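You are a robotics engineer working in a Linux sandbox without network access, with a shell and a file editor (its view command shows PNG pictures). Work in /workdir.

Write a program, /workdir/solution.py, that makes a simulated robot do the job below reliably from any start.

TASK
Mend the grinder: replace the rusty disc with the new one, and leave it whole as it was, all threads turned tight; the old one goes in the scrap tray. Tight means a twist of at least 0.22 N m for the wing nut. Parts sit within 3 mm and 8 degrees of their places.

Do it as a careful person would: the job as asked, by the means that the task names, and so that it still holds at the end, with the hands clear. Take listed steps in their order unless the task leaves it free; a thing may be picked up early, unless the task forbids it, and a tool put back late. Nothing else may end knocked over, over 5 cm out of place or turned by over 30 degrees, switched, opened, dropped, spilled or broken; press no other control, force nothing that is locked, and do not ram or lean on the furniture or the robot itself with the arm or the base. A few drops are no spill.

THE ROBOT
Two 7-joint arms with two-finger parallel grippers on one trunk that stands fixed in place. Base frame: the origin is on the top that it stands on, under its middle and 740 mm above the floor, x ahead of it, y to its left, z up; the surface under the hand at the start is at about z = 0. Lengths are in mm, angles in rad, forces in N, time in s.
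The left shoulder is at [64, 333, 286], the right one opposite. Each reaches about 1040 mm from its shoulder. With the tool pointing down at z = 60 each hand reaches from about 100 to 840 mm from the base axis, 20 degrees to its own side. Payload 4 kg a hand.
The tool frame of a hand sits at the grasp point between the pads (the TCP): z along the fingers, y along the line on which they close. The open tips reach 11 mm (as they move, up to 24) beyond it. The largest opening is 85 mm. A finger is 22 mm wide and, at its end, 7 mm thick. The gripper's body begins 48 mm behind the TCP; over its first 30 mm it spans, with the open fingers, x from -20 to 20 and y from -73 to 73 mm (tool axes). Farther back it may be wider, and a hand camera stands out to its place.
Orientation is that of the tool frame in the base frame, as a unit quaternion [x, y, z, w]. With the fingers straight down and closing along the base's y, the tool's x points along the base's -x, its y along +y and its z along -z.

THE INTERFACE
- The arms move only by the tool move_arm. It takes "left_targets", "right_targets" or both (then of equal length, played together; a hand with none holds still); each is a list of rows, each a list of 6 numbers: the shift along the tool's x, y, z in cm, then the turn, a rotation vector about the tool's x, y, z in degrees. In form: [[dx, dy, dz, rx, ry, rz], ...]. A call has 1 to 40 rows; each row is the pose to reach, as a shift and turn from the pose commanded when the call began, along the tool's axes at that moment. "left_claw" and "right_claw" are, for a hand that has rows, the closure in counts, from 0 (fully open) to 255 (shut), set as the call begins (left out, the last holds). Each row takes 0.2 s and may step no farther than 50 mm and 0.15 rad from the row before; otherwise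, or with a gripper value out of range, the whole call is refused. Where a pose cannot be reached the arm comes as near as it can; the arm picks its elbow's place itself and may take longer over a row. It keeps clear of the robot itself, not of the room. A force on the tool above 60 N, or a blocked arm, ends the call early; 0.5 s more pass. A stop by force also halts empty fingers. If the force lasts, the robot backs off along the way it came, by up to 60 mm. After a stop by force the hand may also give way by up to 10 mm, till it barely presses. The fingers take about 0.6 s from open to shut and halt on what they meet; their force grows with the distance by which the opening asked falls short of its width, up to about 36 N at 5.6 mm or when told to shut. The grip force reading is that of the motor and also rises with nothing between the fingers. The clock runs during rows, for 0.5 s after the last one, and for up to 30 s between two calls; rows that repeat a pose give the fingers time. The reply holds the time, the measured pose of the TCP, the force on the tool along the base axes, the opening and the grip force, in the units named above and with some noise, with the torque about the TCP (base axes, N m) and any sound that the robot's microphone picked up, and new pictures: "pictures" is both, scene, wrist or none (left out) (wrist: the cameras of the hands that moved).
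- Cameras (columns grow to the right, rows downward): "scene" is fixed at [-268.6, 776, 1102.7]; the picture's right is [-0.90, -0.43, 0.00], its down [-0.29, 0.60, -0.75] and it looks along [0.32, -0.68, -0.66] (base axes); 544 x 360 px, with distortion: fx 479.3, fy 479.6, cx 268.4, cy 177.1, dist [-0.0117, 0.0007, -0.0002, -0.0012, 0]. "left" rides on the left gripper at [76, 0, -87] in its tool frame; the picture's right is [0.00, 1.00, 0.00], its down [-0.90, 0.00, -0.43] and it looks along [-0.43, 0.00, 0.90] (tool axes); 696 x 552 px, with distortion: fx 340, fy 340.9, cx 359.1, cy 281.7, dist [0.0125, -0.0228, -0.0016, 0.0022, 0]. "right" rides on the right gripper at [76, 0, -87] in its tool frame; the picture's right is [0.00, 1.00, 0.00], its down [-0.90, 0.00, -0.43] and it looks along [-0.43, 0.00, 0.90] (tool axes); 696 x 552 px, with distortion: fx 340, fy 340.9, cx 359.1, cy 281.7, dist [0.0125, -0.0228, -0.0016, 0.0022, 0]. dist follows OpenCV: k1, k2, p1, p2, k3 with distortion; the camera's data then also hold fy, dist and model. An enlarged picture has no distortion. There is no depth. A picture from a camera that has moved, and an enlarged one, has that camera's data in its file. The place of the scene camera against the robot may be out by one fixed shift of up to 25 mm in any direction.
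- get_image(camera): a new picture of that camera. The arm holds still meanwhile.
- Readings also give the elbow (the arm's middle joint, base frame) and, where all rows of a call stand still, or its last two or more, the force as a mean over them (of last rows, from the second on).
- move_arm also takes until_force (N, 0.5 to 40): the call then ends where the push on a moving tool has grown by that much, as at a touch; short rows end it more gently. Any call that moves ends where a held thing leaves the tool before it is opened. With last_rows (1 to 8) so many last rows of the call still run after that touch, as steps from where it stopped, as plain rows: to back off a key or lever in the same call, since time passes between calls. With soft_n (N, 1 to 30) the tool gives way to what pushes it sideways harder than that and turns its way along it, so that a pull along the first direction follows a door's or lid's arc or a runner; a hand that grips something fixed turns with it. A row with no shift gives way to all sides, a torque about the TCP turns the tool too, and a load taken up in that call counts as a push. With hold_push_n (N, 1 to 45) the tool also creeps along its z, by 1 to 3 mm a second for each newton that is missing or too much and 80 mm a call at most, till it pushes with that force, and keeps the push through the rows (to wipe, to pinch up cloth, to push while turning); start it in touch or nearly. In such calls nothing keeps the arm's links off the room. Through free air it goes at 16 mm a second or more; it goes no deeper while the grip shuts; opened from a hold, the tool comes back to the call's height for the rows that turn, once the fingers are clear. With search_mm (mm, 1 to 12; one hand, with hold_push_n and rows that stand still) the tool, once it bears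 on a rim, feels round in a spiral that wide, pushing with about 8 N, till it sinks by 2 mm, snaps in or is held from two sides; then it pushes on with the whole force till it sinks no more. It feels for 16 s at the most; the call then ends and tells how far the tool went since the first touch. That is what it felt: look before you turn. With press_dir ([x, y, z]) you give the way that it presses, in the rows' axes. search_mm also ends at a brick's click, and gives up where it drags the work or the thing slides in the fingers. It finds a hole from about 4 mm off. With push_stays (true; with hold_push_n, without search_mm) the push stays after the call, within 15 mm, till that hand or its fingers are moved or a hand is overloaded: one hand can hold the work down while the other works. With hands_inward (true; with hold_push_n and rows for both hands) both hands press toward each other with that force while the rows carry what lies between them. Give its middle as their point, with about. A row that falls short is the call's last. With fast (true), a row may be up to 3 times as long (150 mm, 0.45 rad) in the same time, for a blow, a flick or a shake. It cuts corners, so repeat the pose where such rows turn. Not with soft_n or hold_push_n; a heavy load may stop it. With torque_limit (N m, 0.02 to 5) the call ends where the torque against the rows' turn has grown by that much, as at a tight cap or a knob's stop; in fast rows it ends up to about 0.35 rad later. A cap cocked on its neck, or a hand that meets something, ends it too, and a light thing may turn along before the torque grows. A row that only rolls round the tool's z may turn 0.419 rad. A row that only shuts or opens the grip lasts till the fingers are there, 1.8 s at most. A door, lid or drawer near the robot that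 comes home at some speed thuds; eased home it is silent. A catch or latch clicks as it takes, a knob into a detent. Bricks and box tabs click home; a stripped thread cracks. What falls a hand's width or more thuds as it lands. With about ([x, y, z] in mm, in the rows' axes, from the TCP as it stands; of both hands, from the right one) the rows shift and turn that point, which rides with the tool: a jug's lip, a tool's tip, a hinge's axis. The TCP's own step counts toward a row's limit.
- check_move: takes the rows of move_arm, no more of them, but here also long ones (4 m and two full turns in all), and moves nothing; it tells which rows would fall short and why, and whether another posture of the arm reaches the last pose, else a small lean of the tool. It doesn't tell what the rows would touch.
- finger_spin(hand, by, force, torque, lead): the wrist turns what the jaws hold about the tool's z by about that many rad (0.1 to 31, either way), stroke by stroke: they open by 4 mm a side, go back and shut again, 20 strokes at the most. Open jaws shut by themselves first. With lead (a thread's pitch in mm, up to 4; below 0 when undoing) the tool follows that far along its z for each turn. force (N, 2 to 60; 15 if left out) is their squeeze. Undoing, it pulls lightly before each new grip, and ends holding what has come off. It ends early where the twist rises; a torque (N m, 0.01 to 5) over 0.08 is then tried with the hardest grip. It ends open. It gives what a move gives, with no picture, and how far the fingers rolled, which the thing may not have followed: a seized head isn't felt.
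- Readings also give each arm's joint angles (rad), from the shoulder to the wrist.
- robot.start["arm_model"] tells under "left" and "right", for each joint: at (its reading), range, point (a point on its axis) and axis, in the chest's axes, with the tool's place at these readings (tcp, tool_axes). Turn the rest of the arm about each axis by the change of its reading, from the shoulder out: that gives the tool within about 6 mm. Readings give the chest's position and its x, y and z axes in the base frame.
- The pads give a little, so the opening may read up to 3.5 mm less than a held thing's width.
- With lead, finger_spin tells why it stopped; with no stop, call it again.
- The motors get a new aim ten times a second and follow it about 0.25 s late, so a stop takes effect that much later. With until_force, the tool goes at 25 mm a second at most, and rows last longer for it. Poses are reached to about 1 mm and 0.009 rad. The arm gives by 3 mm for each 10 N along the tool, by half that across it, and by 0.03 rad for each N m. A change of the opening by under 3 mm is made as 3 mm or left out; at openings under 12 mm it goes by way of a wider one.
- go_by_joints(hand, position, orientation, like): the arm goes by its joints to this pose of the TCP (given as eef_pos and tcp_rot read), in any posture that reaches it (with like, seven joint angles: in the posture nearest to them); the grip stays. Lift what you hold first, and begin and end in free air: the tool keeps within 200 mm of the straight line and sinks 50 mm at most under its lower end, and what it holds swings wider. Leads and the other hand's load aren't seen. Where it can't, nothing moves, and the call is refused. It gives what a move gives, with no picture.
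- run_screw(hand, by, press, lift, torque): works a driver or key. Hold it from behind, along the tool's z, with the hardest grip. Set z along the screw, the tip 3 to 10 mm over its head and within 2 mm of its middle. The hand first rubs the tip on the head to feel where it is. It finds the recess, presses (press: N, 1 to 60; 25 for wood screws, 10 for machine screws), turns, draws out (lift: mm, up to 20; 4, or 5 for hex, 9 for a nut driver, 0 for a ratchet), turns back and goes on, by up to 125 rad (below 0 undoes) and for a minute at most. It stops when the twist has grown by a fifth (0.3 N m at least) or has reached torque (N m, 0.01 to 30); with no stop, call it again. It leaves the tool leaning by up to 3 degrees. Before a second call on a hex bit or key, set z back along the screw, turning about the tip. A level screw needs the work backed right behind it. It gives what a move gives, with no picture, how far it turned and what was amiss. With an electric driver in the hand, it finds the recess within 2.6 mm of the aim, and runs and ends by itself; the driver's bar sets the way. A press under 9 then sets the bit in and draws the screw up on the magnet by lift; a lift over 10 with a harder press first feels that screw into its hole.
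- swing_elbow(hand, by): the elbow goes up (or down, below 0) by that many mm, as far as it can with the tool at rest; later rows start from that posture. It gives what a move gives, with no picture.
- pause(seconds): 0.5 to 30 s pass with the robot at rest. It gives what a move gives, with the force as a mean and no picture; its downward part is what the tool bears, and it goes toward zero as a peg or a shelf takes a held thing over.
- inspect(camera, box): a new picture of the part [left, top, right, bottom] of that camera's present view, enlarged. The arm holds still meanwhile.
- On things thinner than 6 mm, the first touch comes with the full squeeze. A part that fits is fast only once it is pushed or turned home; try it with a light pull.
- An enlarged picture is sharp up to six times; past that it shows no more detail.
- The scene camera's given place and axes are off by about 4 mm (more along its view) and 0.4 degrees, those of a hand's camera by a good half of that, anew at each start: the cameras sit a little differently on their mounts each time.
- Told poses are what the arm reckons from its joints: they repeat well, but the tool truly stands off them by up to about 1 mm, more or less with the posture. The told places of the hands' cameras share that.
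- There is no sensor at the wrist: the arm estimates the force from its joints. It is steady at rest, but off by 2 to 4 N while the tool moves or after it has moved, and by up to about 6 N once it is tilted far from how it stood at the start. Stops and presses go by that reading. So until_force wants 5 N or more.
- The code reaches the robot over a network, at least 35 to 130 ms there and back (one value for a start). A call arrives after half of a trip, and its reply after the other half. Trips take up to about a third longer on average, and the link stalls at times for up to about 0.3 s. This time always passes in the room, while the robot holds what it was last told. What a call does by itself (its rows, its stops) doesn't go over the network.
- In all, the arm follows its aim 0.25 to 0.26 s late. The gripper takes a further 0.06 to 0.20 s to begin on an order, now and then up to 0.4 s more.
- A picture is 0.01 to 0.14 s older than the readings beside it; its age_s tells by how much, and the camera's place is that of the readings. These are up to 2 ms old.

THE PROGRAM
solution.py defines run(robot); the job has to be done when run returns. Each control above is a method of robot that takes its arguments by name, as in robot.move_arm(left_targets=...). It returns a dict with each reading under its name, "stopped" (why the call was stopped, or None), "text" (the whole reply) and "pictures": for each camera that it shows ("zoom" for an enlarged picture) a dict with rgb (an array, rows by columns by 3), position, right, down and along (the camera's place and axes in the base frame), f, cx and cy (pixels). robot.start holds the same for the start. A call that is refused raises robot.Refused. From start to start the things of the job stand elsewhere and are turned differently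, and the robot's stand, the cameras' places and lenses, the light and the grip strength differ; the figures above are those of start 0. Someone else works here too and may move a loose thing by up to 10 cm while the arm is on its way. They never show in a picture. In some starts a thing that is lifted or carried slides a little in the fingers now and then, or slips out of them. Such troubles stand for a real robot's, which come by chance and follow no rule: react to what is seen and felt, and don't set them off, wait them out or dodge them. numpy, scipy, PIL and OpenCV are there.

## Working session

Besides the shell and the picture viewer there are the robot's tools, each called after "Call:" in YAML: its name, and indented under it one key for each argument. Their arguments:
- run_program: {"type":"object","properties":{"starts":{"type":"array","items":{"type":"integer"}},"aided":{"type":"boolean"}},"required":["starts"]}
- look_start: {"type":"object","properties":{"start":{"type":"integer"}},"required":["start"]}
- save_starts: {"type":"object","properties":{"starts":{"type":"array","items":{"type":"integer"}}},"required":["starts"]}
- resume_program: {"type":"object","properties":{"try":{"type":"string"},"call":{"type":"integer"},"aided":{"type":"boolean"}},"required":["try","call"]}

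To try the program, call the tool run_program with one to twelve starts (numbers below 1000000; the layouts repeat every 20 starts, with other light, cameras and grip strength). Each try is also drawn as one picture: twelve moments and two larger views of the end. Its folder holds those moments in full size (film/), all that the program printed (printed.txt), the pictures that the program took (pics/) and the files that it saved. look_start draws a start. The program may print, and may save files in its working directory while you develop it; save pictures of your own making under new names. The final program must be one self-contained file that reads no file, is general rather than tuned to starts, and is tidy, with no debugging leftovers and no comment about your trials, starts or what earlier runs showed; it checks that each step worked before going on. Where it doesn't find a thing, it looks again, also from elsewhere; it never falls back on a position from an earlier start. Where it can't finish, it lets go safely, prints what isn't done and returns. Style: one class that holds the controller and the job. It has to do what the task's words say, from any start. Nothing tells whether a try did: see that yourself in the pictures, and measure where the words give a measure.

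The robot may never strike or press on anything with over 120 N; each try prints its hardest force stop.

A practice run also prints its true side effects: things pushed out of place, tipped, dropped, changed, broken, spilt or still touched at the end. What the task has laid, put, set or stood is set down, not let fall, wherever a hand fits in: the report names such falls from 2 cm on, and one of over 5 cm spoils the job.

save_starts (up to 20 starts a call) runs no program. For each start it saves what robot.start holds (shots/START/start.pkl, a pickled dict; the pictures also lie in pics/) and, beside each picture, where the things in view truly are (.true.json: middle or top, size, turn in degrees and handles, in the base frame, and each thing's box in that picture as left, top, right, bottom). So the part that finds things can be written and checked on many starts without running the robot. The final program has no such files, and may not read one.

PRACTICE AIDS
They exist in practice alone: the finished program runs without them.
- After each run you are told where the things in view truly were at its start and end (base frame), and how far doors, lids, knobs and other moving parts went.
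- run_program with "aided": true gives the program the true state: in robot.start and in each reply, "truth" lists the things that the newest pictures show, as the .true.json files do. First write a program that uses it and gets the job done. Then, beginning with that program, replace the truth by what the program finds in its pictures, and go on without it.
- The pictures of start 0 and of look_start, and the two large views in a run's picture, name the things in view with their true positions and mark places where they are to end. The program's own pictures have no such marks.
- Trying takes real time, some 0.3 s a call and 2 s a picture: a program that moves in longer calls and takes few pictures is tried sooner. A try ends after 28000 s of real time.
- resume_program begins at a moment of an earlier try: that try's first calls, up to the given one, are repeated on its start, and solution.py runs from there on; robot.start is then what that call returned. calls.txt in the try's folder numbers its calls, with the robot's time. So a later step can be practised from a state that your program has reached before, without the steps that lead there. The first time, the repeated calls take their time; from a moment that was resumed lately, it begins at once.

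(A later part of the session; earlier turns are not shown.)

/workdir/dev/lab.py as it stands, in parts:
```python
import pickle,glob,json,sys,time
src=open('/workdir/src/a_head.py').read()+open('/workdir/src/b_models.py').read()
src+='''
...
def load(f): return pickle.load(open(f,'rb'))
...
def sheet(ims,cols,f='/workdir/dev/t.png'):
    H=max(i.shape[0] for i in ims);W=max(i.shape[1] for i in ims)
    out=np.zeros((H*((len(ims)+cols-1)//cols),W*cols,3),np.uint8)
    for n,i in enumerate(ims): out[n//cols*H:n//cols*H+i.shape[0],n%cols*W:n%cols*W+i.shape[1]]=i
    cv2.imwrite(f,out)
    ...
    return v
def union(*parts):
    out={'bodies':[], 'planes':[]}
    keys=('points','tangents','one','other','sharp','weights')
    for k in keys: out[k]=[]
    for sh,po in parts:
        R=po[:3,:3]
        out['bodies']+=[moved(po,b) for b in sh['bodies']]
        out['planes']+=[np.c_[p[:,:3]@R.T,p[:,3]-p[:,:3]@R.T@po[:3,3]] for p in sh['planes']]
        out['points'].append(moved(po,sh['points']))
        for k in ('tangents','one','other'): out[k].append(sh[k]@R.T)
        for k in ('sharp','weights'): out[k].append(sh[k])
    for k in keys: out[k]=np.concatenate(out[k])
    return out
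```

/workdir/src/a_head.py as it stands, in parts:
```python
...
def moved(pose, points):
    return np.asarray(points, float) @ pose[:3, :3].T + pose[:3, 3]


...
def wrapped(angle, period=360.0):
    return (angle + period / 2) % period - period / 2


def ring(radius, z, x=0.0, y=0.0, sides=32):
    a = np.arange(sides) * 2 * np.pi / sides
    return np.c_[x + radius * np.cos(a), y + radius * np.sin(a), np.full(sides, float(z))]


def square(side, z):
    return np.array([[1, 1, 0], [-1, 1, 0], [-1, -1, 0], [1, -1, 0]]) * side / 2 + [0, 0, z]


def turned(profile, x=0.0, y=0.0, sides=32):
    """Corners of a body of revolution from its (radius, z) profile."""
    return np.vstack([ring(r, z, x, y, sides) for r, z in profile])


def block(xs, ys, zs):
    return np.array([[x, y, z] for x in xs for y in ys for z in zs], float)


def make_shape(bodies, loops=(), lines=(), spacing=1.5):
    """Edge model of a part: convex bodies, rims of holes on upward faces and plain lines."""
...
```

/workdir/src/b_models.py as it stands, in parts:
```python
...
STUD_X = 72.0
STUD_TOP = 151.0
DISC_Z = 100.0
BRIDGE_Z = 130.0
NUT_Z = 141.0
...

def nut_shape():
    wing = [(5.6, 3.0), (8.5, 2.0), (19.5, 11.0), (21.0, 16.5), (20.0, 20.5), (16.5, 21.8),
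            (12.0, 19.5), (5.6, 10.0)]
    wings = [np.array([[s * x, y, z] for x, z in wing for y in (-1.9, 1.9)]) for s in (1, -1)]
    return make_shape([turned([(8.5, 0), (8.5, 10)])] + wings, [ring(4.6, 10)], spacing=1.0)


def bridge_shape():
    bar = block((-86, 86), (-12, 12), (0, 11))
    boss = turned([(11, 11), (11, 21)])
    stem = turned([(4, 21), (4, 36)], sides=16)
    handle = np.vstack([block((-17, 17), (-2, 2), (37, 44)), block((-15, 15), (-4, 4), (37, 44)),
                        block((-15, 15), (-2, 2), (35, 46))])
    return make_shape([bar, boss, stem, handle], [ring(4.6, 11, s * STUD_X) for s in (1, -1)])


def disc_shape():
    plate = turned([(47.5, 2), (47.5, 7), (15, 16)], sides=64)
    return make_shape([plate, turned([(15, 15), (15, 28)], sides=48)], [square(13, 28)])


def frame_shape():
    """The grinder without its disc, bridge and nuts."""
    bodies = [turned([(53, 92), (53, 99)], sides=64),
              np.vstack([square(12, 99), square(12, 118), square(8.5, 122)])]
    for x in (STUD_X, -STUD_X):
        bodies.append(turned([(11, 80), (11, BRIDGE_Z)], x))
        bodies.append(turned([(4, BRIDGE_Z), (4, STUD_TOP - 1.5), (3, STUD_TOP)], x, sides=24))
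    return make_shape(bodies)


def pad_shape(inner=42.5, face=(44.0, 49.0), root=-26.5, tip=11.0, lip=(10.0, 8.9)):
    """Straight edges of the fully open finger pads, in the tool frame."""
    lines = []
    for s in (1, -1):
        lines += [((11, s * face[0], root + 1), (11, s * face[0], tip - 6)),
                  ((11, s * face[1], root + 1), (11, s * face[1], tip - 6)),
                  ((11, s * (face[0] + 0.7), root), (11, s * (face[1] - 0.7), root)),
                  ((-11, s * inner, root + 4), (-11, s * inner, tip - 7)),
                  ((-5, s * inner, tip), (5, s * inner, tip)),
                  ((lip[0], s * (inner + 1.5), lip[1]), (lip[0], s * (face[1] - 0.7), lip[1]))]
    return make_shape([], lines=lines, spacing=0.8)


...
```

```bash
cd /workdir
python3 - <<'E'
import re
s=open('src/a_head.py').read()
s=s.rstrip()+'''


def union(*things):
    """One shape made of several (shape, pose) things."""
    whole = {key: [] for key in things[0][0]}
    for shape, pose in things:
        turn = pose[:3, :3].T
        whole["bodies"] += [moved(pose, body) for body in shape["bodies"]]
        whole["planes"] += [planes @ np.linalg.inv(pose) for planes in shape["planes"]]
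        whole["points"].append(moved(pose, shape["points"]))
        for key in ("tangents", "one", "other"):
            whole[key].append(shape[key] @ turn)
        for key in ("sharp", "weights"):
            whole[key].append(shape[key])
    return {key: value if key in ("bodies", "planes") else np.concatenate(value)
            for key, value in whole.items()}


'''
open('src/a_head.py','w').write(s)
s=open('src/b_models.py').read()
a=s.index('def nut_shape'); b=s.index('def pad_shape')
s=s[:a]+'''def nut_shape():
    wing = [(6.2, 3.0), (8.5, 1.0), (18.9, 10.5), (20.9, 13.9), (20.2, 19.4), (18.2, 21.5),
            (11.0, 20.5), (6.2, 10.0)]
    wings = [np.array([[s * x, y, z] for x, z in wing for y in (-1.8, 1.8)]) for s in (1, -1)]
    return make_shape([turned([(8.4, 0), (7.9, 10.1)])] + wings, [ring(4.4, 10.1)], spacing=1.0)


def bridge_shape():
    bar = block((-86, 86), (-12, 12), (0, 11))
    boss = turned([(11.5, 11), (10, 22)])
    stem = turned([(3.9, 22), (3.9, 36)], sides=16)
    handle = np.vstack([block((-16, 16), (-1.5, 1.5), (35.7, 44.3)),
                        block((-14.3, 14.3), (-3.2, 3.2), (35.7, 44.3)),
                        block((-14.3, 14.3), (-1.5, 1.5), (34, 46))])
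    return make_shape([bar, boss, stem, handle], [ring(4.8, 11, s * STUD_X) for s in (1, -1)])


def disc_shape():
    plate = turned([(47.5, 0.5), (47.5, 7.5), (15, 13.4)], sides=64)
    return make_shape([plate, turned([(15, 13.4), (15, 28)], sides=48)], [square(12.9, 28)])


def frame_shape():
    """The grinder without its disc, bridge and nuts."""
    bodies = [turned([(48, 93), (48, DISC_Z)], sides=64), turned([(53, 93.2), (53, 93.4)], sides=64),
              np.vstack([square(11.8, DISC_Z), square(11.8, 119.2), square(8.5, SHAFT_TOP)])]
    for x in (STUD_X, -STUD_X):
        bodies.append(turned([(11, 80.5), (11, BRIDGE_Z)], x))
        bodies.append(turned([(3.9, BRIDGE_Z), (3.9, STUD_TOP - 1.4), (3, STUD_TOP)], x, sides=24))
    return make_shape(bodies)


def tray_shape():
    walls = [block((s * 82, s * 85), (-70, 70), (0, 40)) for s in (1, -1)]
    walls += [block((-80, 80), (s * 72, s * 75), (0, 40)) for s in (1, -1)]
    return make_shape(walls, spacing=4.0)


'''+s[b:]
s=s.replace('STUD_TOP = 151.0\n','STUD_TOP = 151.0\nSHAFT_TOP = 122.2\n')
open('src/b_models.py','w').write(s)
s=open('dev/lab.py').read()
s=s[:s.index('def union')]
open('dev/lab.py','w').write(s)
E
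cd dev && cat > col2.py <<'E'
from lab import *
def classes(rgb,wood=None):
    logs=np.log(cv2.GaussianBlur(rgb,(0,0),0.8)+4)
    u=logs[...,0]-logs[...,1]; v=logs[...,1]-logs[...,2]; L=logs.mean(2)
    m=(u>0.1)&(u<0.5)&(v>0.3)&(v<0.7)&(L>3.7)
    w=[np.median(c[m]) for c in (u,v,L)]
    u=u-w[0]; v=v-w[1]; L=L-w[2]
    wood=(np.abs(u)<0.09)&(v>-0.11)&(v<0.25)&(L>-1.1)
    metal=(u<-0.15)&(v<-0.24)&(L>-0.9)
    rust=(u>0.15)&(u<0.55)&(v<0.02)&(v>-0.4)
    red=u>0.6
    out=np.zeros(rgb.shape,np.uint8); out[wood]=(60,140,60); out[metal]=(220,220,220); out[rust]=(0,160,255); out[red]=(0,0,255)
    return out,w
ims=[]
for s,c in json.loads(sys.argv[1]):
    d=load(f'/workdir/shots/{s}/start.pkl'); rgb=d['pictures'][c]['rgb'].astype(np.float32)
    o,w=classes(rgb); print(s,c,np.round(w,2))
    ims+=[cv2.resize(rgb[...,::-1].astype(np.uint8),(420,330)),cv2.resize(o,(420,330))]
sheet(ims,4)
E
python3 col2.py '[[0,"scene"],[0,"left"],[3,"right"],[6,"right"],[8,"left"],[13,"right"],[25,"right"],[32,"scene"]]'
```

```text
0 scene [0.34 0.46 4.42]
0 left [0.28 0.42 4.59]
3 right [0.3  0.46 4.47]
6 right [0.32 0.45 4.57]
8 left [0.28 0.38 4.38]
13 right [0.22 0.41 4.79]
25 right [0.26 0.43 4.67]
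32 scene [0.24 0.4  4.59]
```

View /workdir/dev/t.png

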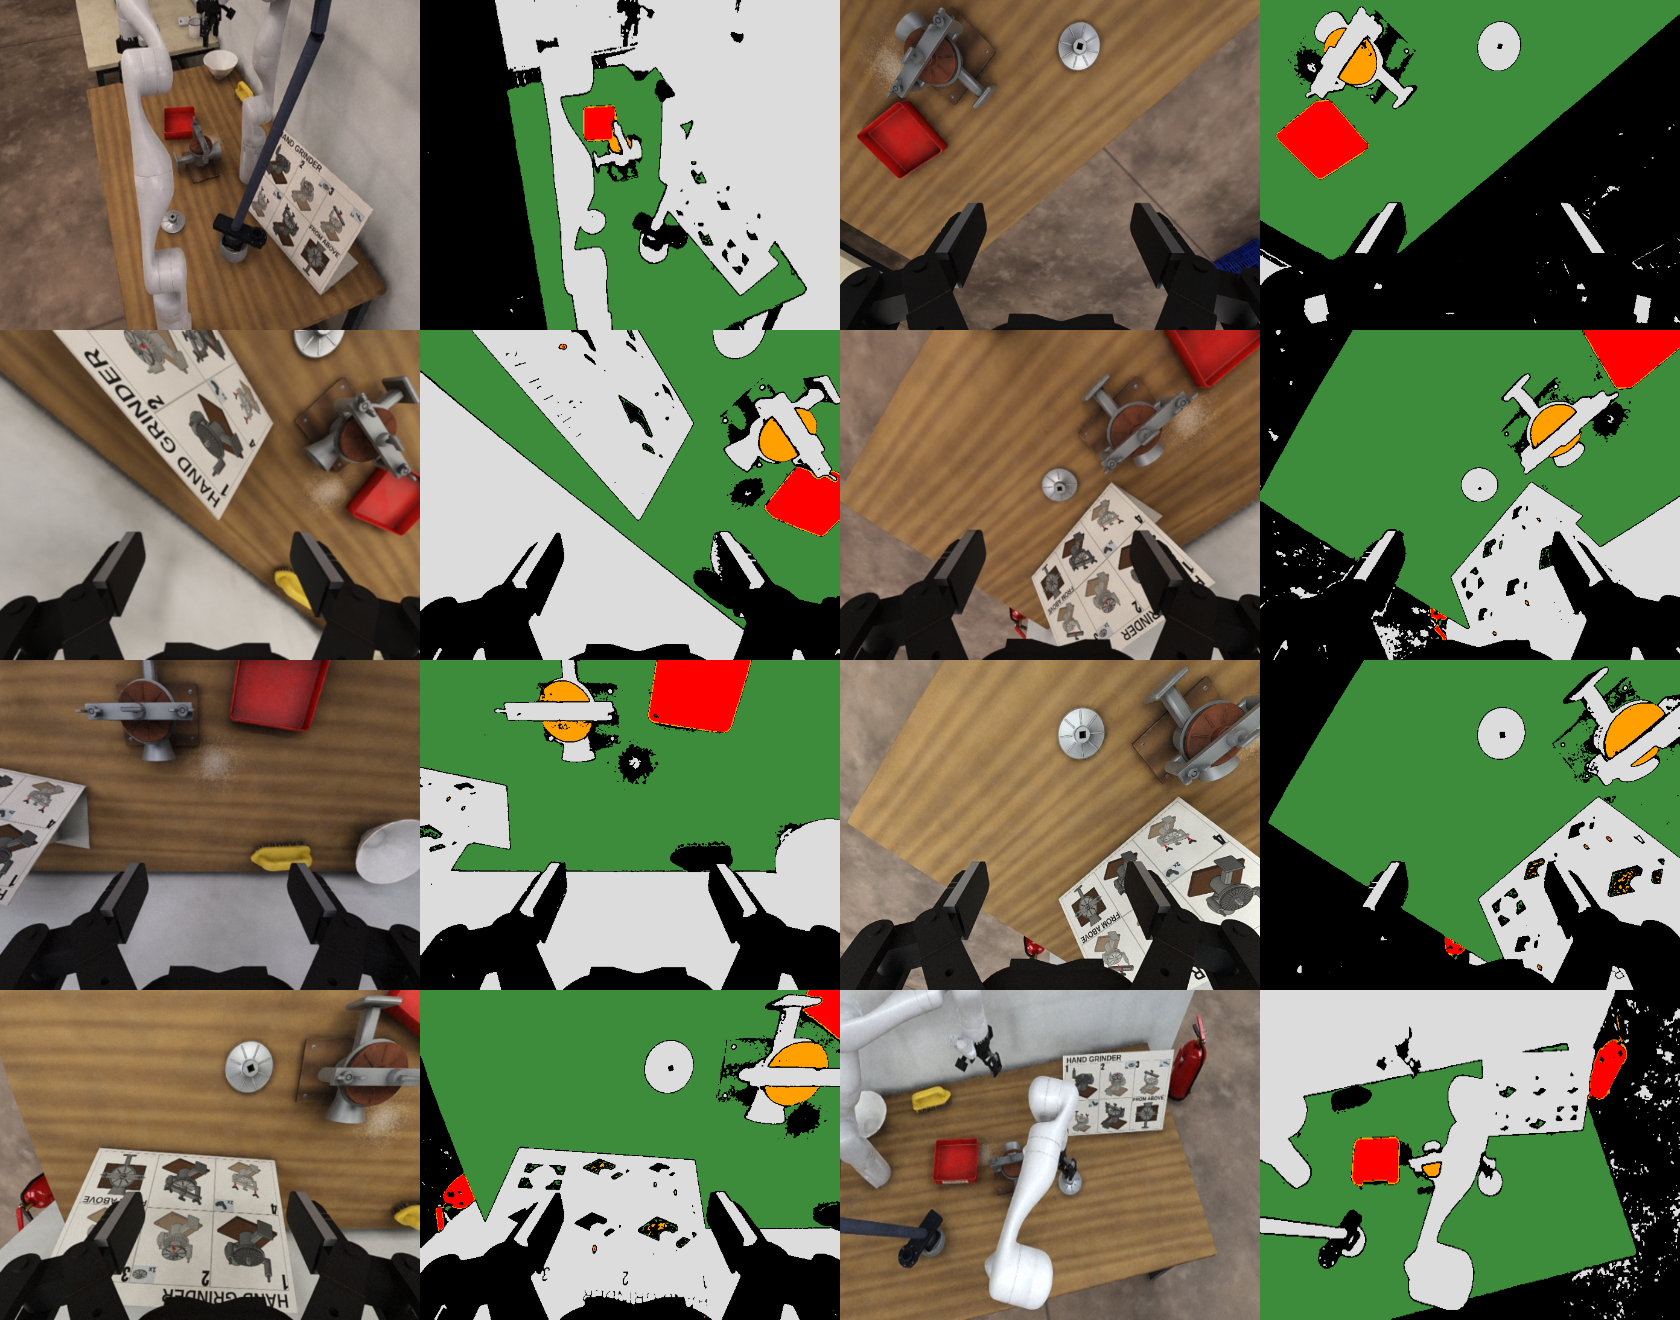

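```bash
cd /workdir && ls runs; grep -v "^ *wing\|^ *rusty\|^ *pressure" runs/005_start1/printed.txt | cut -c1-190 | sed -n 1,110p
```

```text
002_start1
003_start1
004_start1
004_start5
005_start1
006_start0
006_start1
006_start14
006_start18
006_start2
006_start3
006_start4
006_start5
006_start6
006_start7
006_start8
006_start9
[go] t=117.7 p=[259.6, -128.8, 189.9] e=[-0.4, -0.8, -0.1] yaw=-90.2 F=[0.2, -0.9, -1.8] Tz=0.14 o=16.7 stop=None 
[roll] t=118.9 p=[259.9, -128.2, 190.7] e=[-0.1, -0.2, 0.7] yaw=-140.2 F=[-0.1, -0.3, -0.3] Tz=-0.08 o=16.7 stop=None 
[go] t=120.9 p=[259.9, -128.2, 174.9] e=[-0.1, -0.2, 4.9] yaw=-139.9 F=[-0.1, 0.3, 0.9] Tz=0.16 o=16.7 stop=stopped in row 7 (right hand): the force on the tool changed by as much as was ask
[first] t=124.2 p=[260.0, -127.9, 174.4] e=[0.0, 0.1, -0.5] yaw=90.0 F=[-0.8, -0.2, -3.0] Tz=0.32 o=16.5 stop=None 
[pull] t=125.5 p=[260.0, -127.9, 174.4] e=[0.0, 0.1, -3.0] yaw=90.0 F=[-0.3, 0.5, -9.4] Tz=0.25 o=16.5 stop=None 
[go] t=126.6 p=[260.0, -127.9, 174.4] e=[0.0, 0.1, 0.0] yaw=90.0 F=[-1.7, -1.4, 0.1] Tz=0.26 o=16.5 stop=None 
[do0] t=136.1 p=[260.0, -127.7, 173.2] e=[0.0, 0.3, -0.6] yaw=90.1 F=[0.2, 0.8, -3.0] Tz=0.08 o=15.6 stop=None 
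[do1] t=145.5 p=[260.0, -127.3, 173.4] e=[0.0, 0.7, 0.2] yaw=89.8 F=[1.5, 2.6, -0.7] Tz=0.29 o=15.6 stop=None 
[do2] t=154.2 p=[260.0, -128.3, 172.7] e=[0.0, -0.3, 0.2] yaw=89.8 F=[1.4, 1.4, 0.0] Tz=0.18 o=15.6 stop=None 
[do3] t=163.9 p=[259.8, -127.8, 171.3] e=[-0.2, 0.2, -0.6] yaw=89.9 F=[0.3, -0.8, -2.2] Tz=0.18 o=15.6 stop=None 
[do4] t=173.6 p=[260.2, -128.1, 172.7] e=[0.2, -0.1, 1.4] yaw=90.0 F=[-0.5, 0.1, 2.6] Tz=0.01 o=15.6 stop=None 
[do5] t=182.1 p=[260.0, -127.9, 170.6] e=[0.0, 0.1, -0.1] yaw=89.8 F=[-0.3, -0.8, -0.3] Tz=-0.08 o=15.6 stop=None 
[do6] t=191.8 p=[260.1, -127.8, 169.6] e=[0.1, 0.2, -0.4] yaw=90.1 F=[0.1, -0.7, -2.9] Tz=0.04 o=15.6 stop=None 
[do7] t=200.5 p=[260.1, -128.0, 170.0] e=[0.1, 0.0, 0.6] yaw=89.8 F=[-0.8, -0.9, 0.5] Tz=0.05 o=15.6 stop=None 
[do8] t=209.5 p=[260.1, -127.7, 169.7] e=[0.1, 0.3, 0.9] yaw=90.0 F=[1.6, -0.2, -0.8] Tz=0.07 o=15.6 stop=None 
[do9] t=219.8 p=[259.9, -127.7, 167.9] e=[-0.1, 0.3, -0.2] yaw=90.0 F=[0.6, 0.4, -1.1] Tz=0.05 o=15.6 stop=None 
[do10] t=229.4 p=[260.1, -128.1, 168.8] e=[0.1, -0.1, 1.3] yaw=89.8 F=[-1.0, -0.2, -1.1] Tz=0.15 o=15.6 stop=None 
[do11] t=237.6 p=[260.4, -128.0, 167.0] e=[0.4, 0.0, 0.1] yaw=-163.8 F=[-1.9, -0.4, -0.9] Tz=-0.2 o=15.6 stop=stopped in row 8 (right hand): the torque grew by the amount asked; the commande
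[-0.08, -0.09, 0.08]
[roll] t=240.6 p=[260.4, -128.1, 167.0] e=[0.0, -0.1, 0.0] yaw=-170.7 F=[-0.9, 0.4, -0.8] Tz=0.31 o=16.1 stop=None 
[roll] t=241.9 p=[260.3, -128.1, 166.9] e=[-0.1, -0.1, -0.1] yaw=-178.4 F=[-2.0, -0.8, 3.5] Tz=0.55 o=16.1 stop=None 
[roll] t=243.1 p=[260.2, -128.1, 166.9] e=[-0.2, -0.1, -0.1] yaw=173.7 F=[-0.2, 0.9, -0.1] Tz=0.57 o=16.5 stop=None 
[roll] t=244.3 p=[260.2, -128.0, 166.9] e=[-0.2, 0.0, -0.1] yaw=165.9 F=[1.5, 0.8, 0.1] Tz=0.69 o=16.7 stop=None 
[claw] t=245.6 p=[260.2, -128.0, 166.8] e=[-0.2, 0.0, -0.2] yaw=164.8 F=[0.5, 0.8, 0.0] Tz=0.11 o=55.7 stop=None 
```

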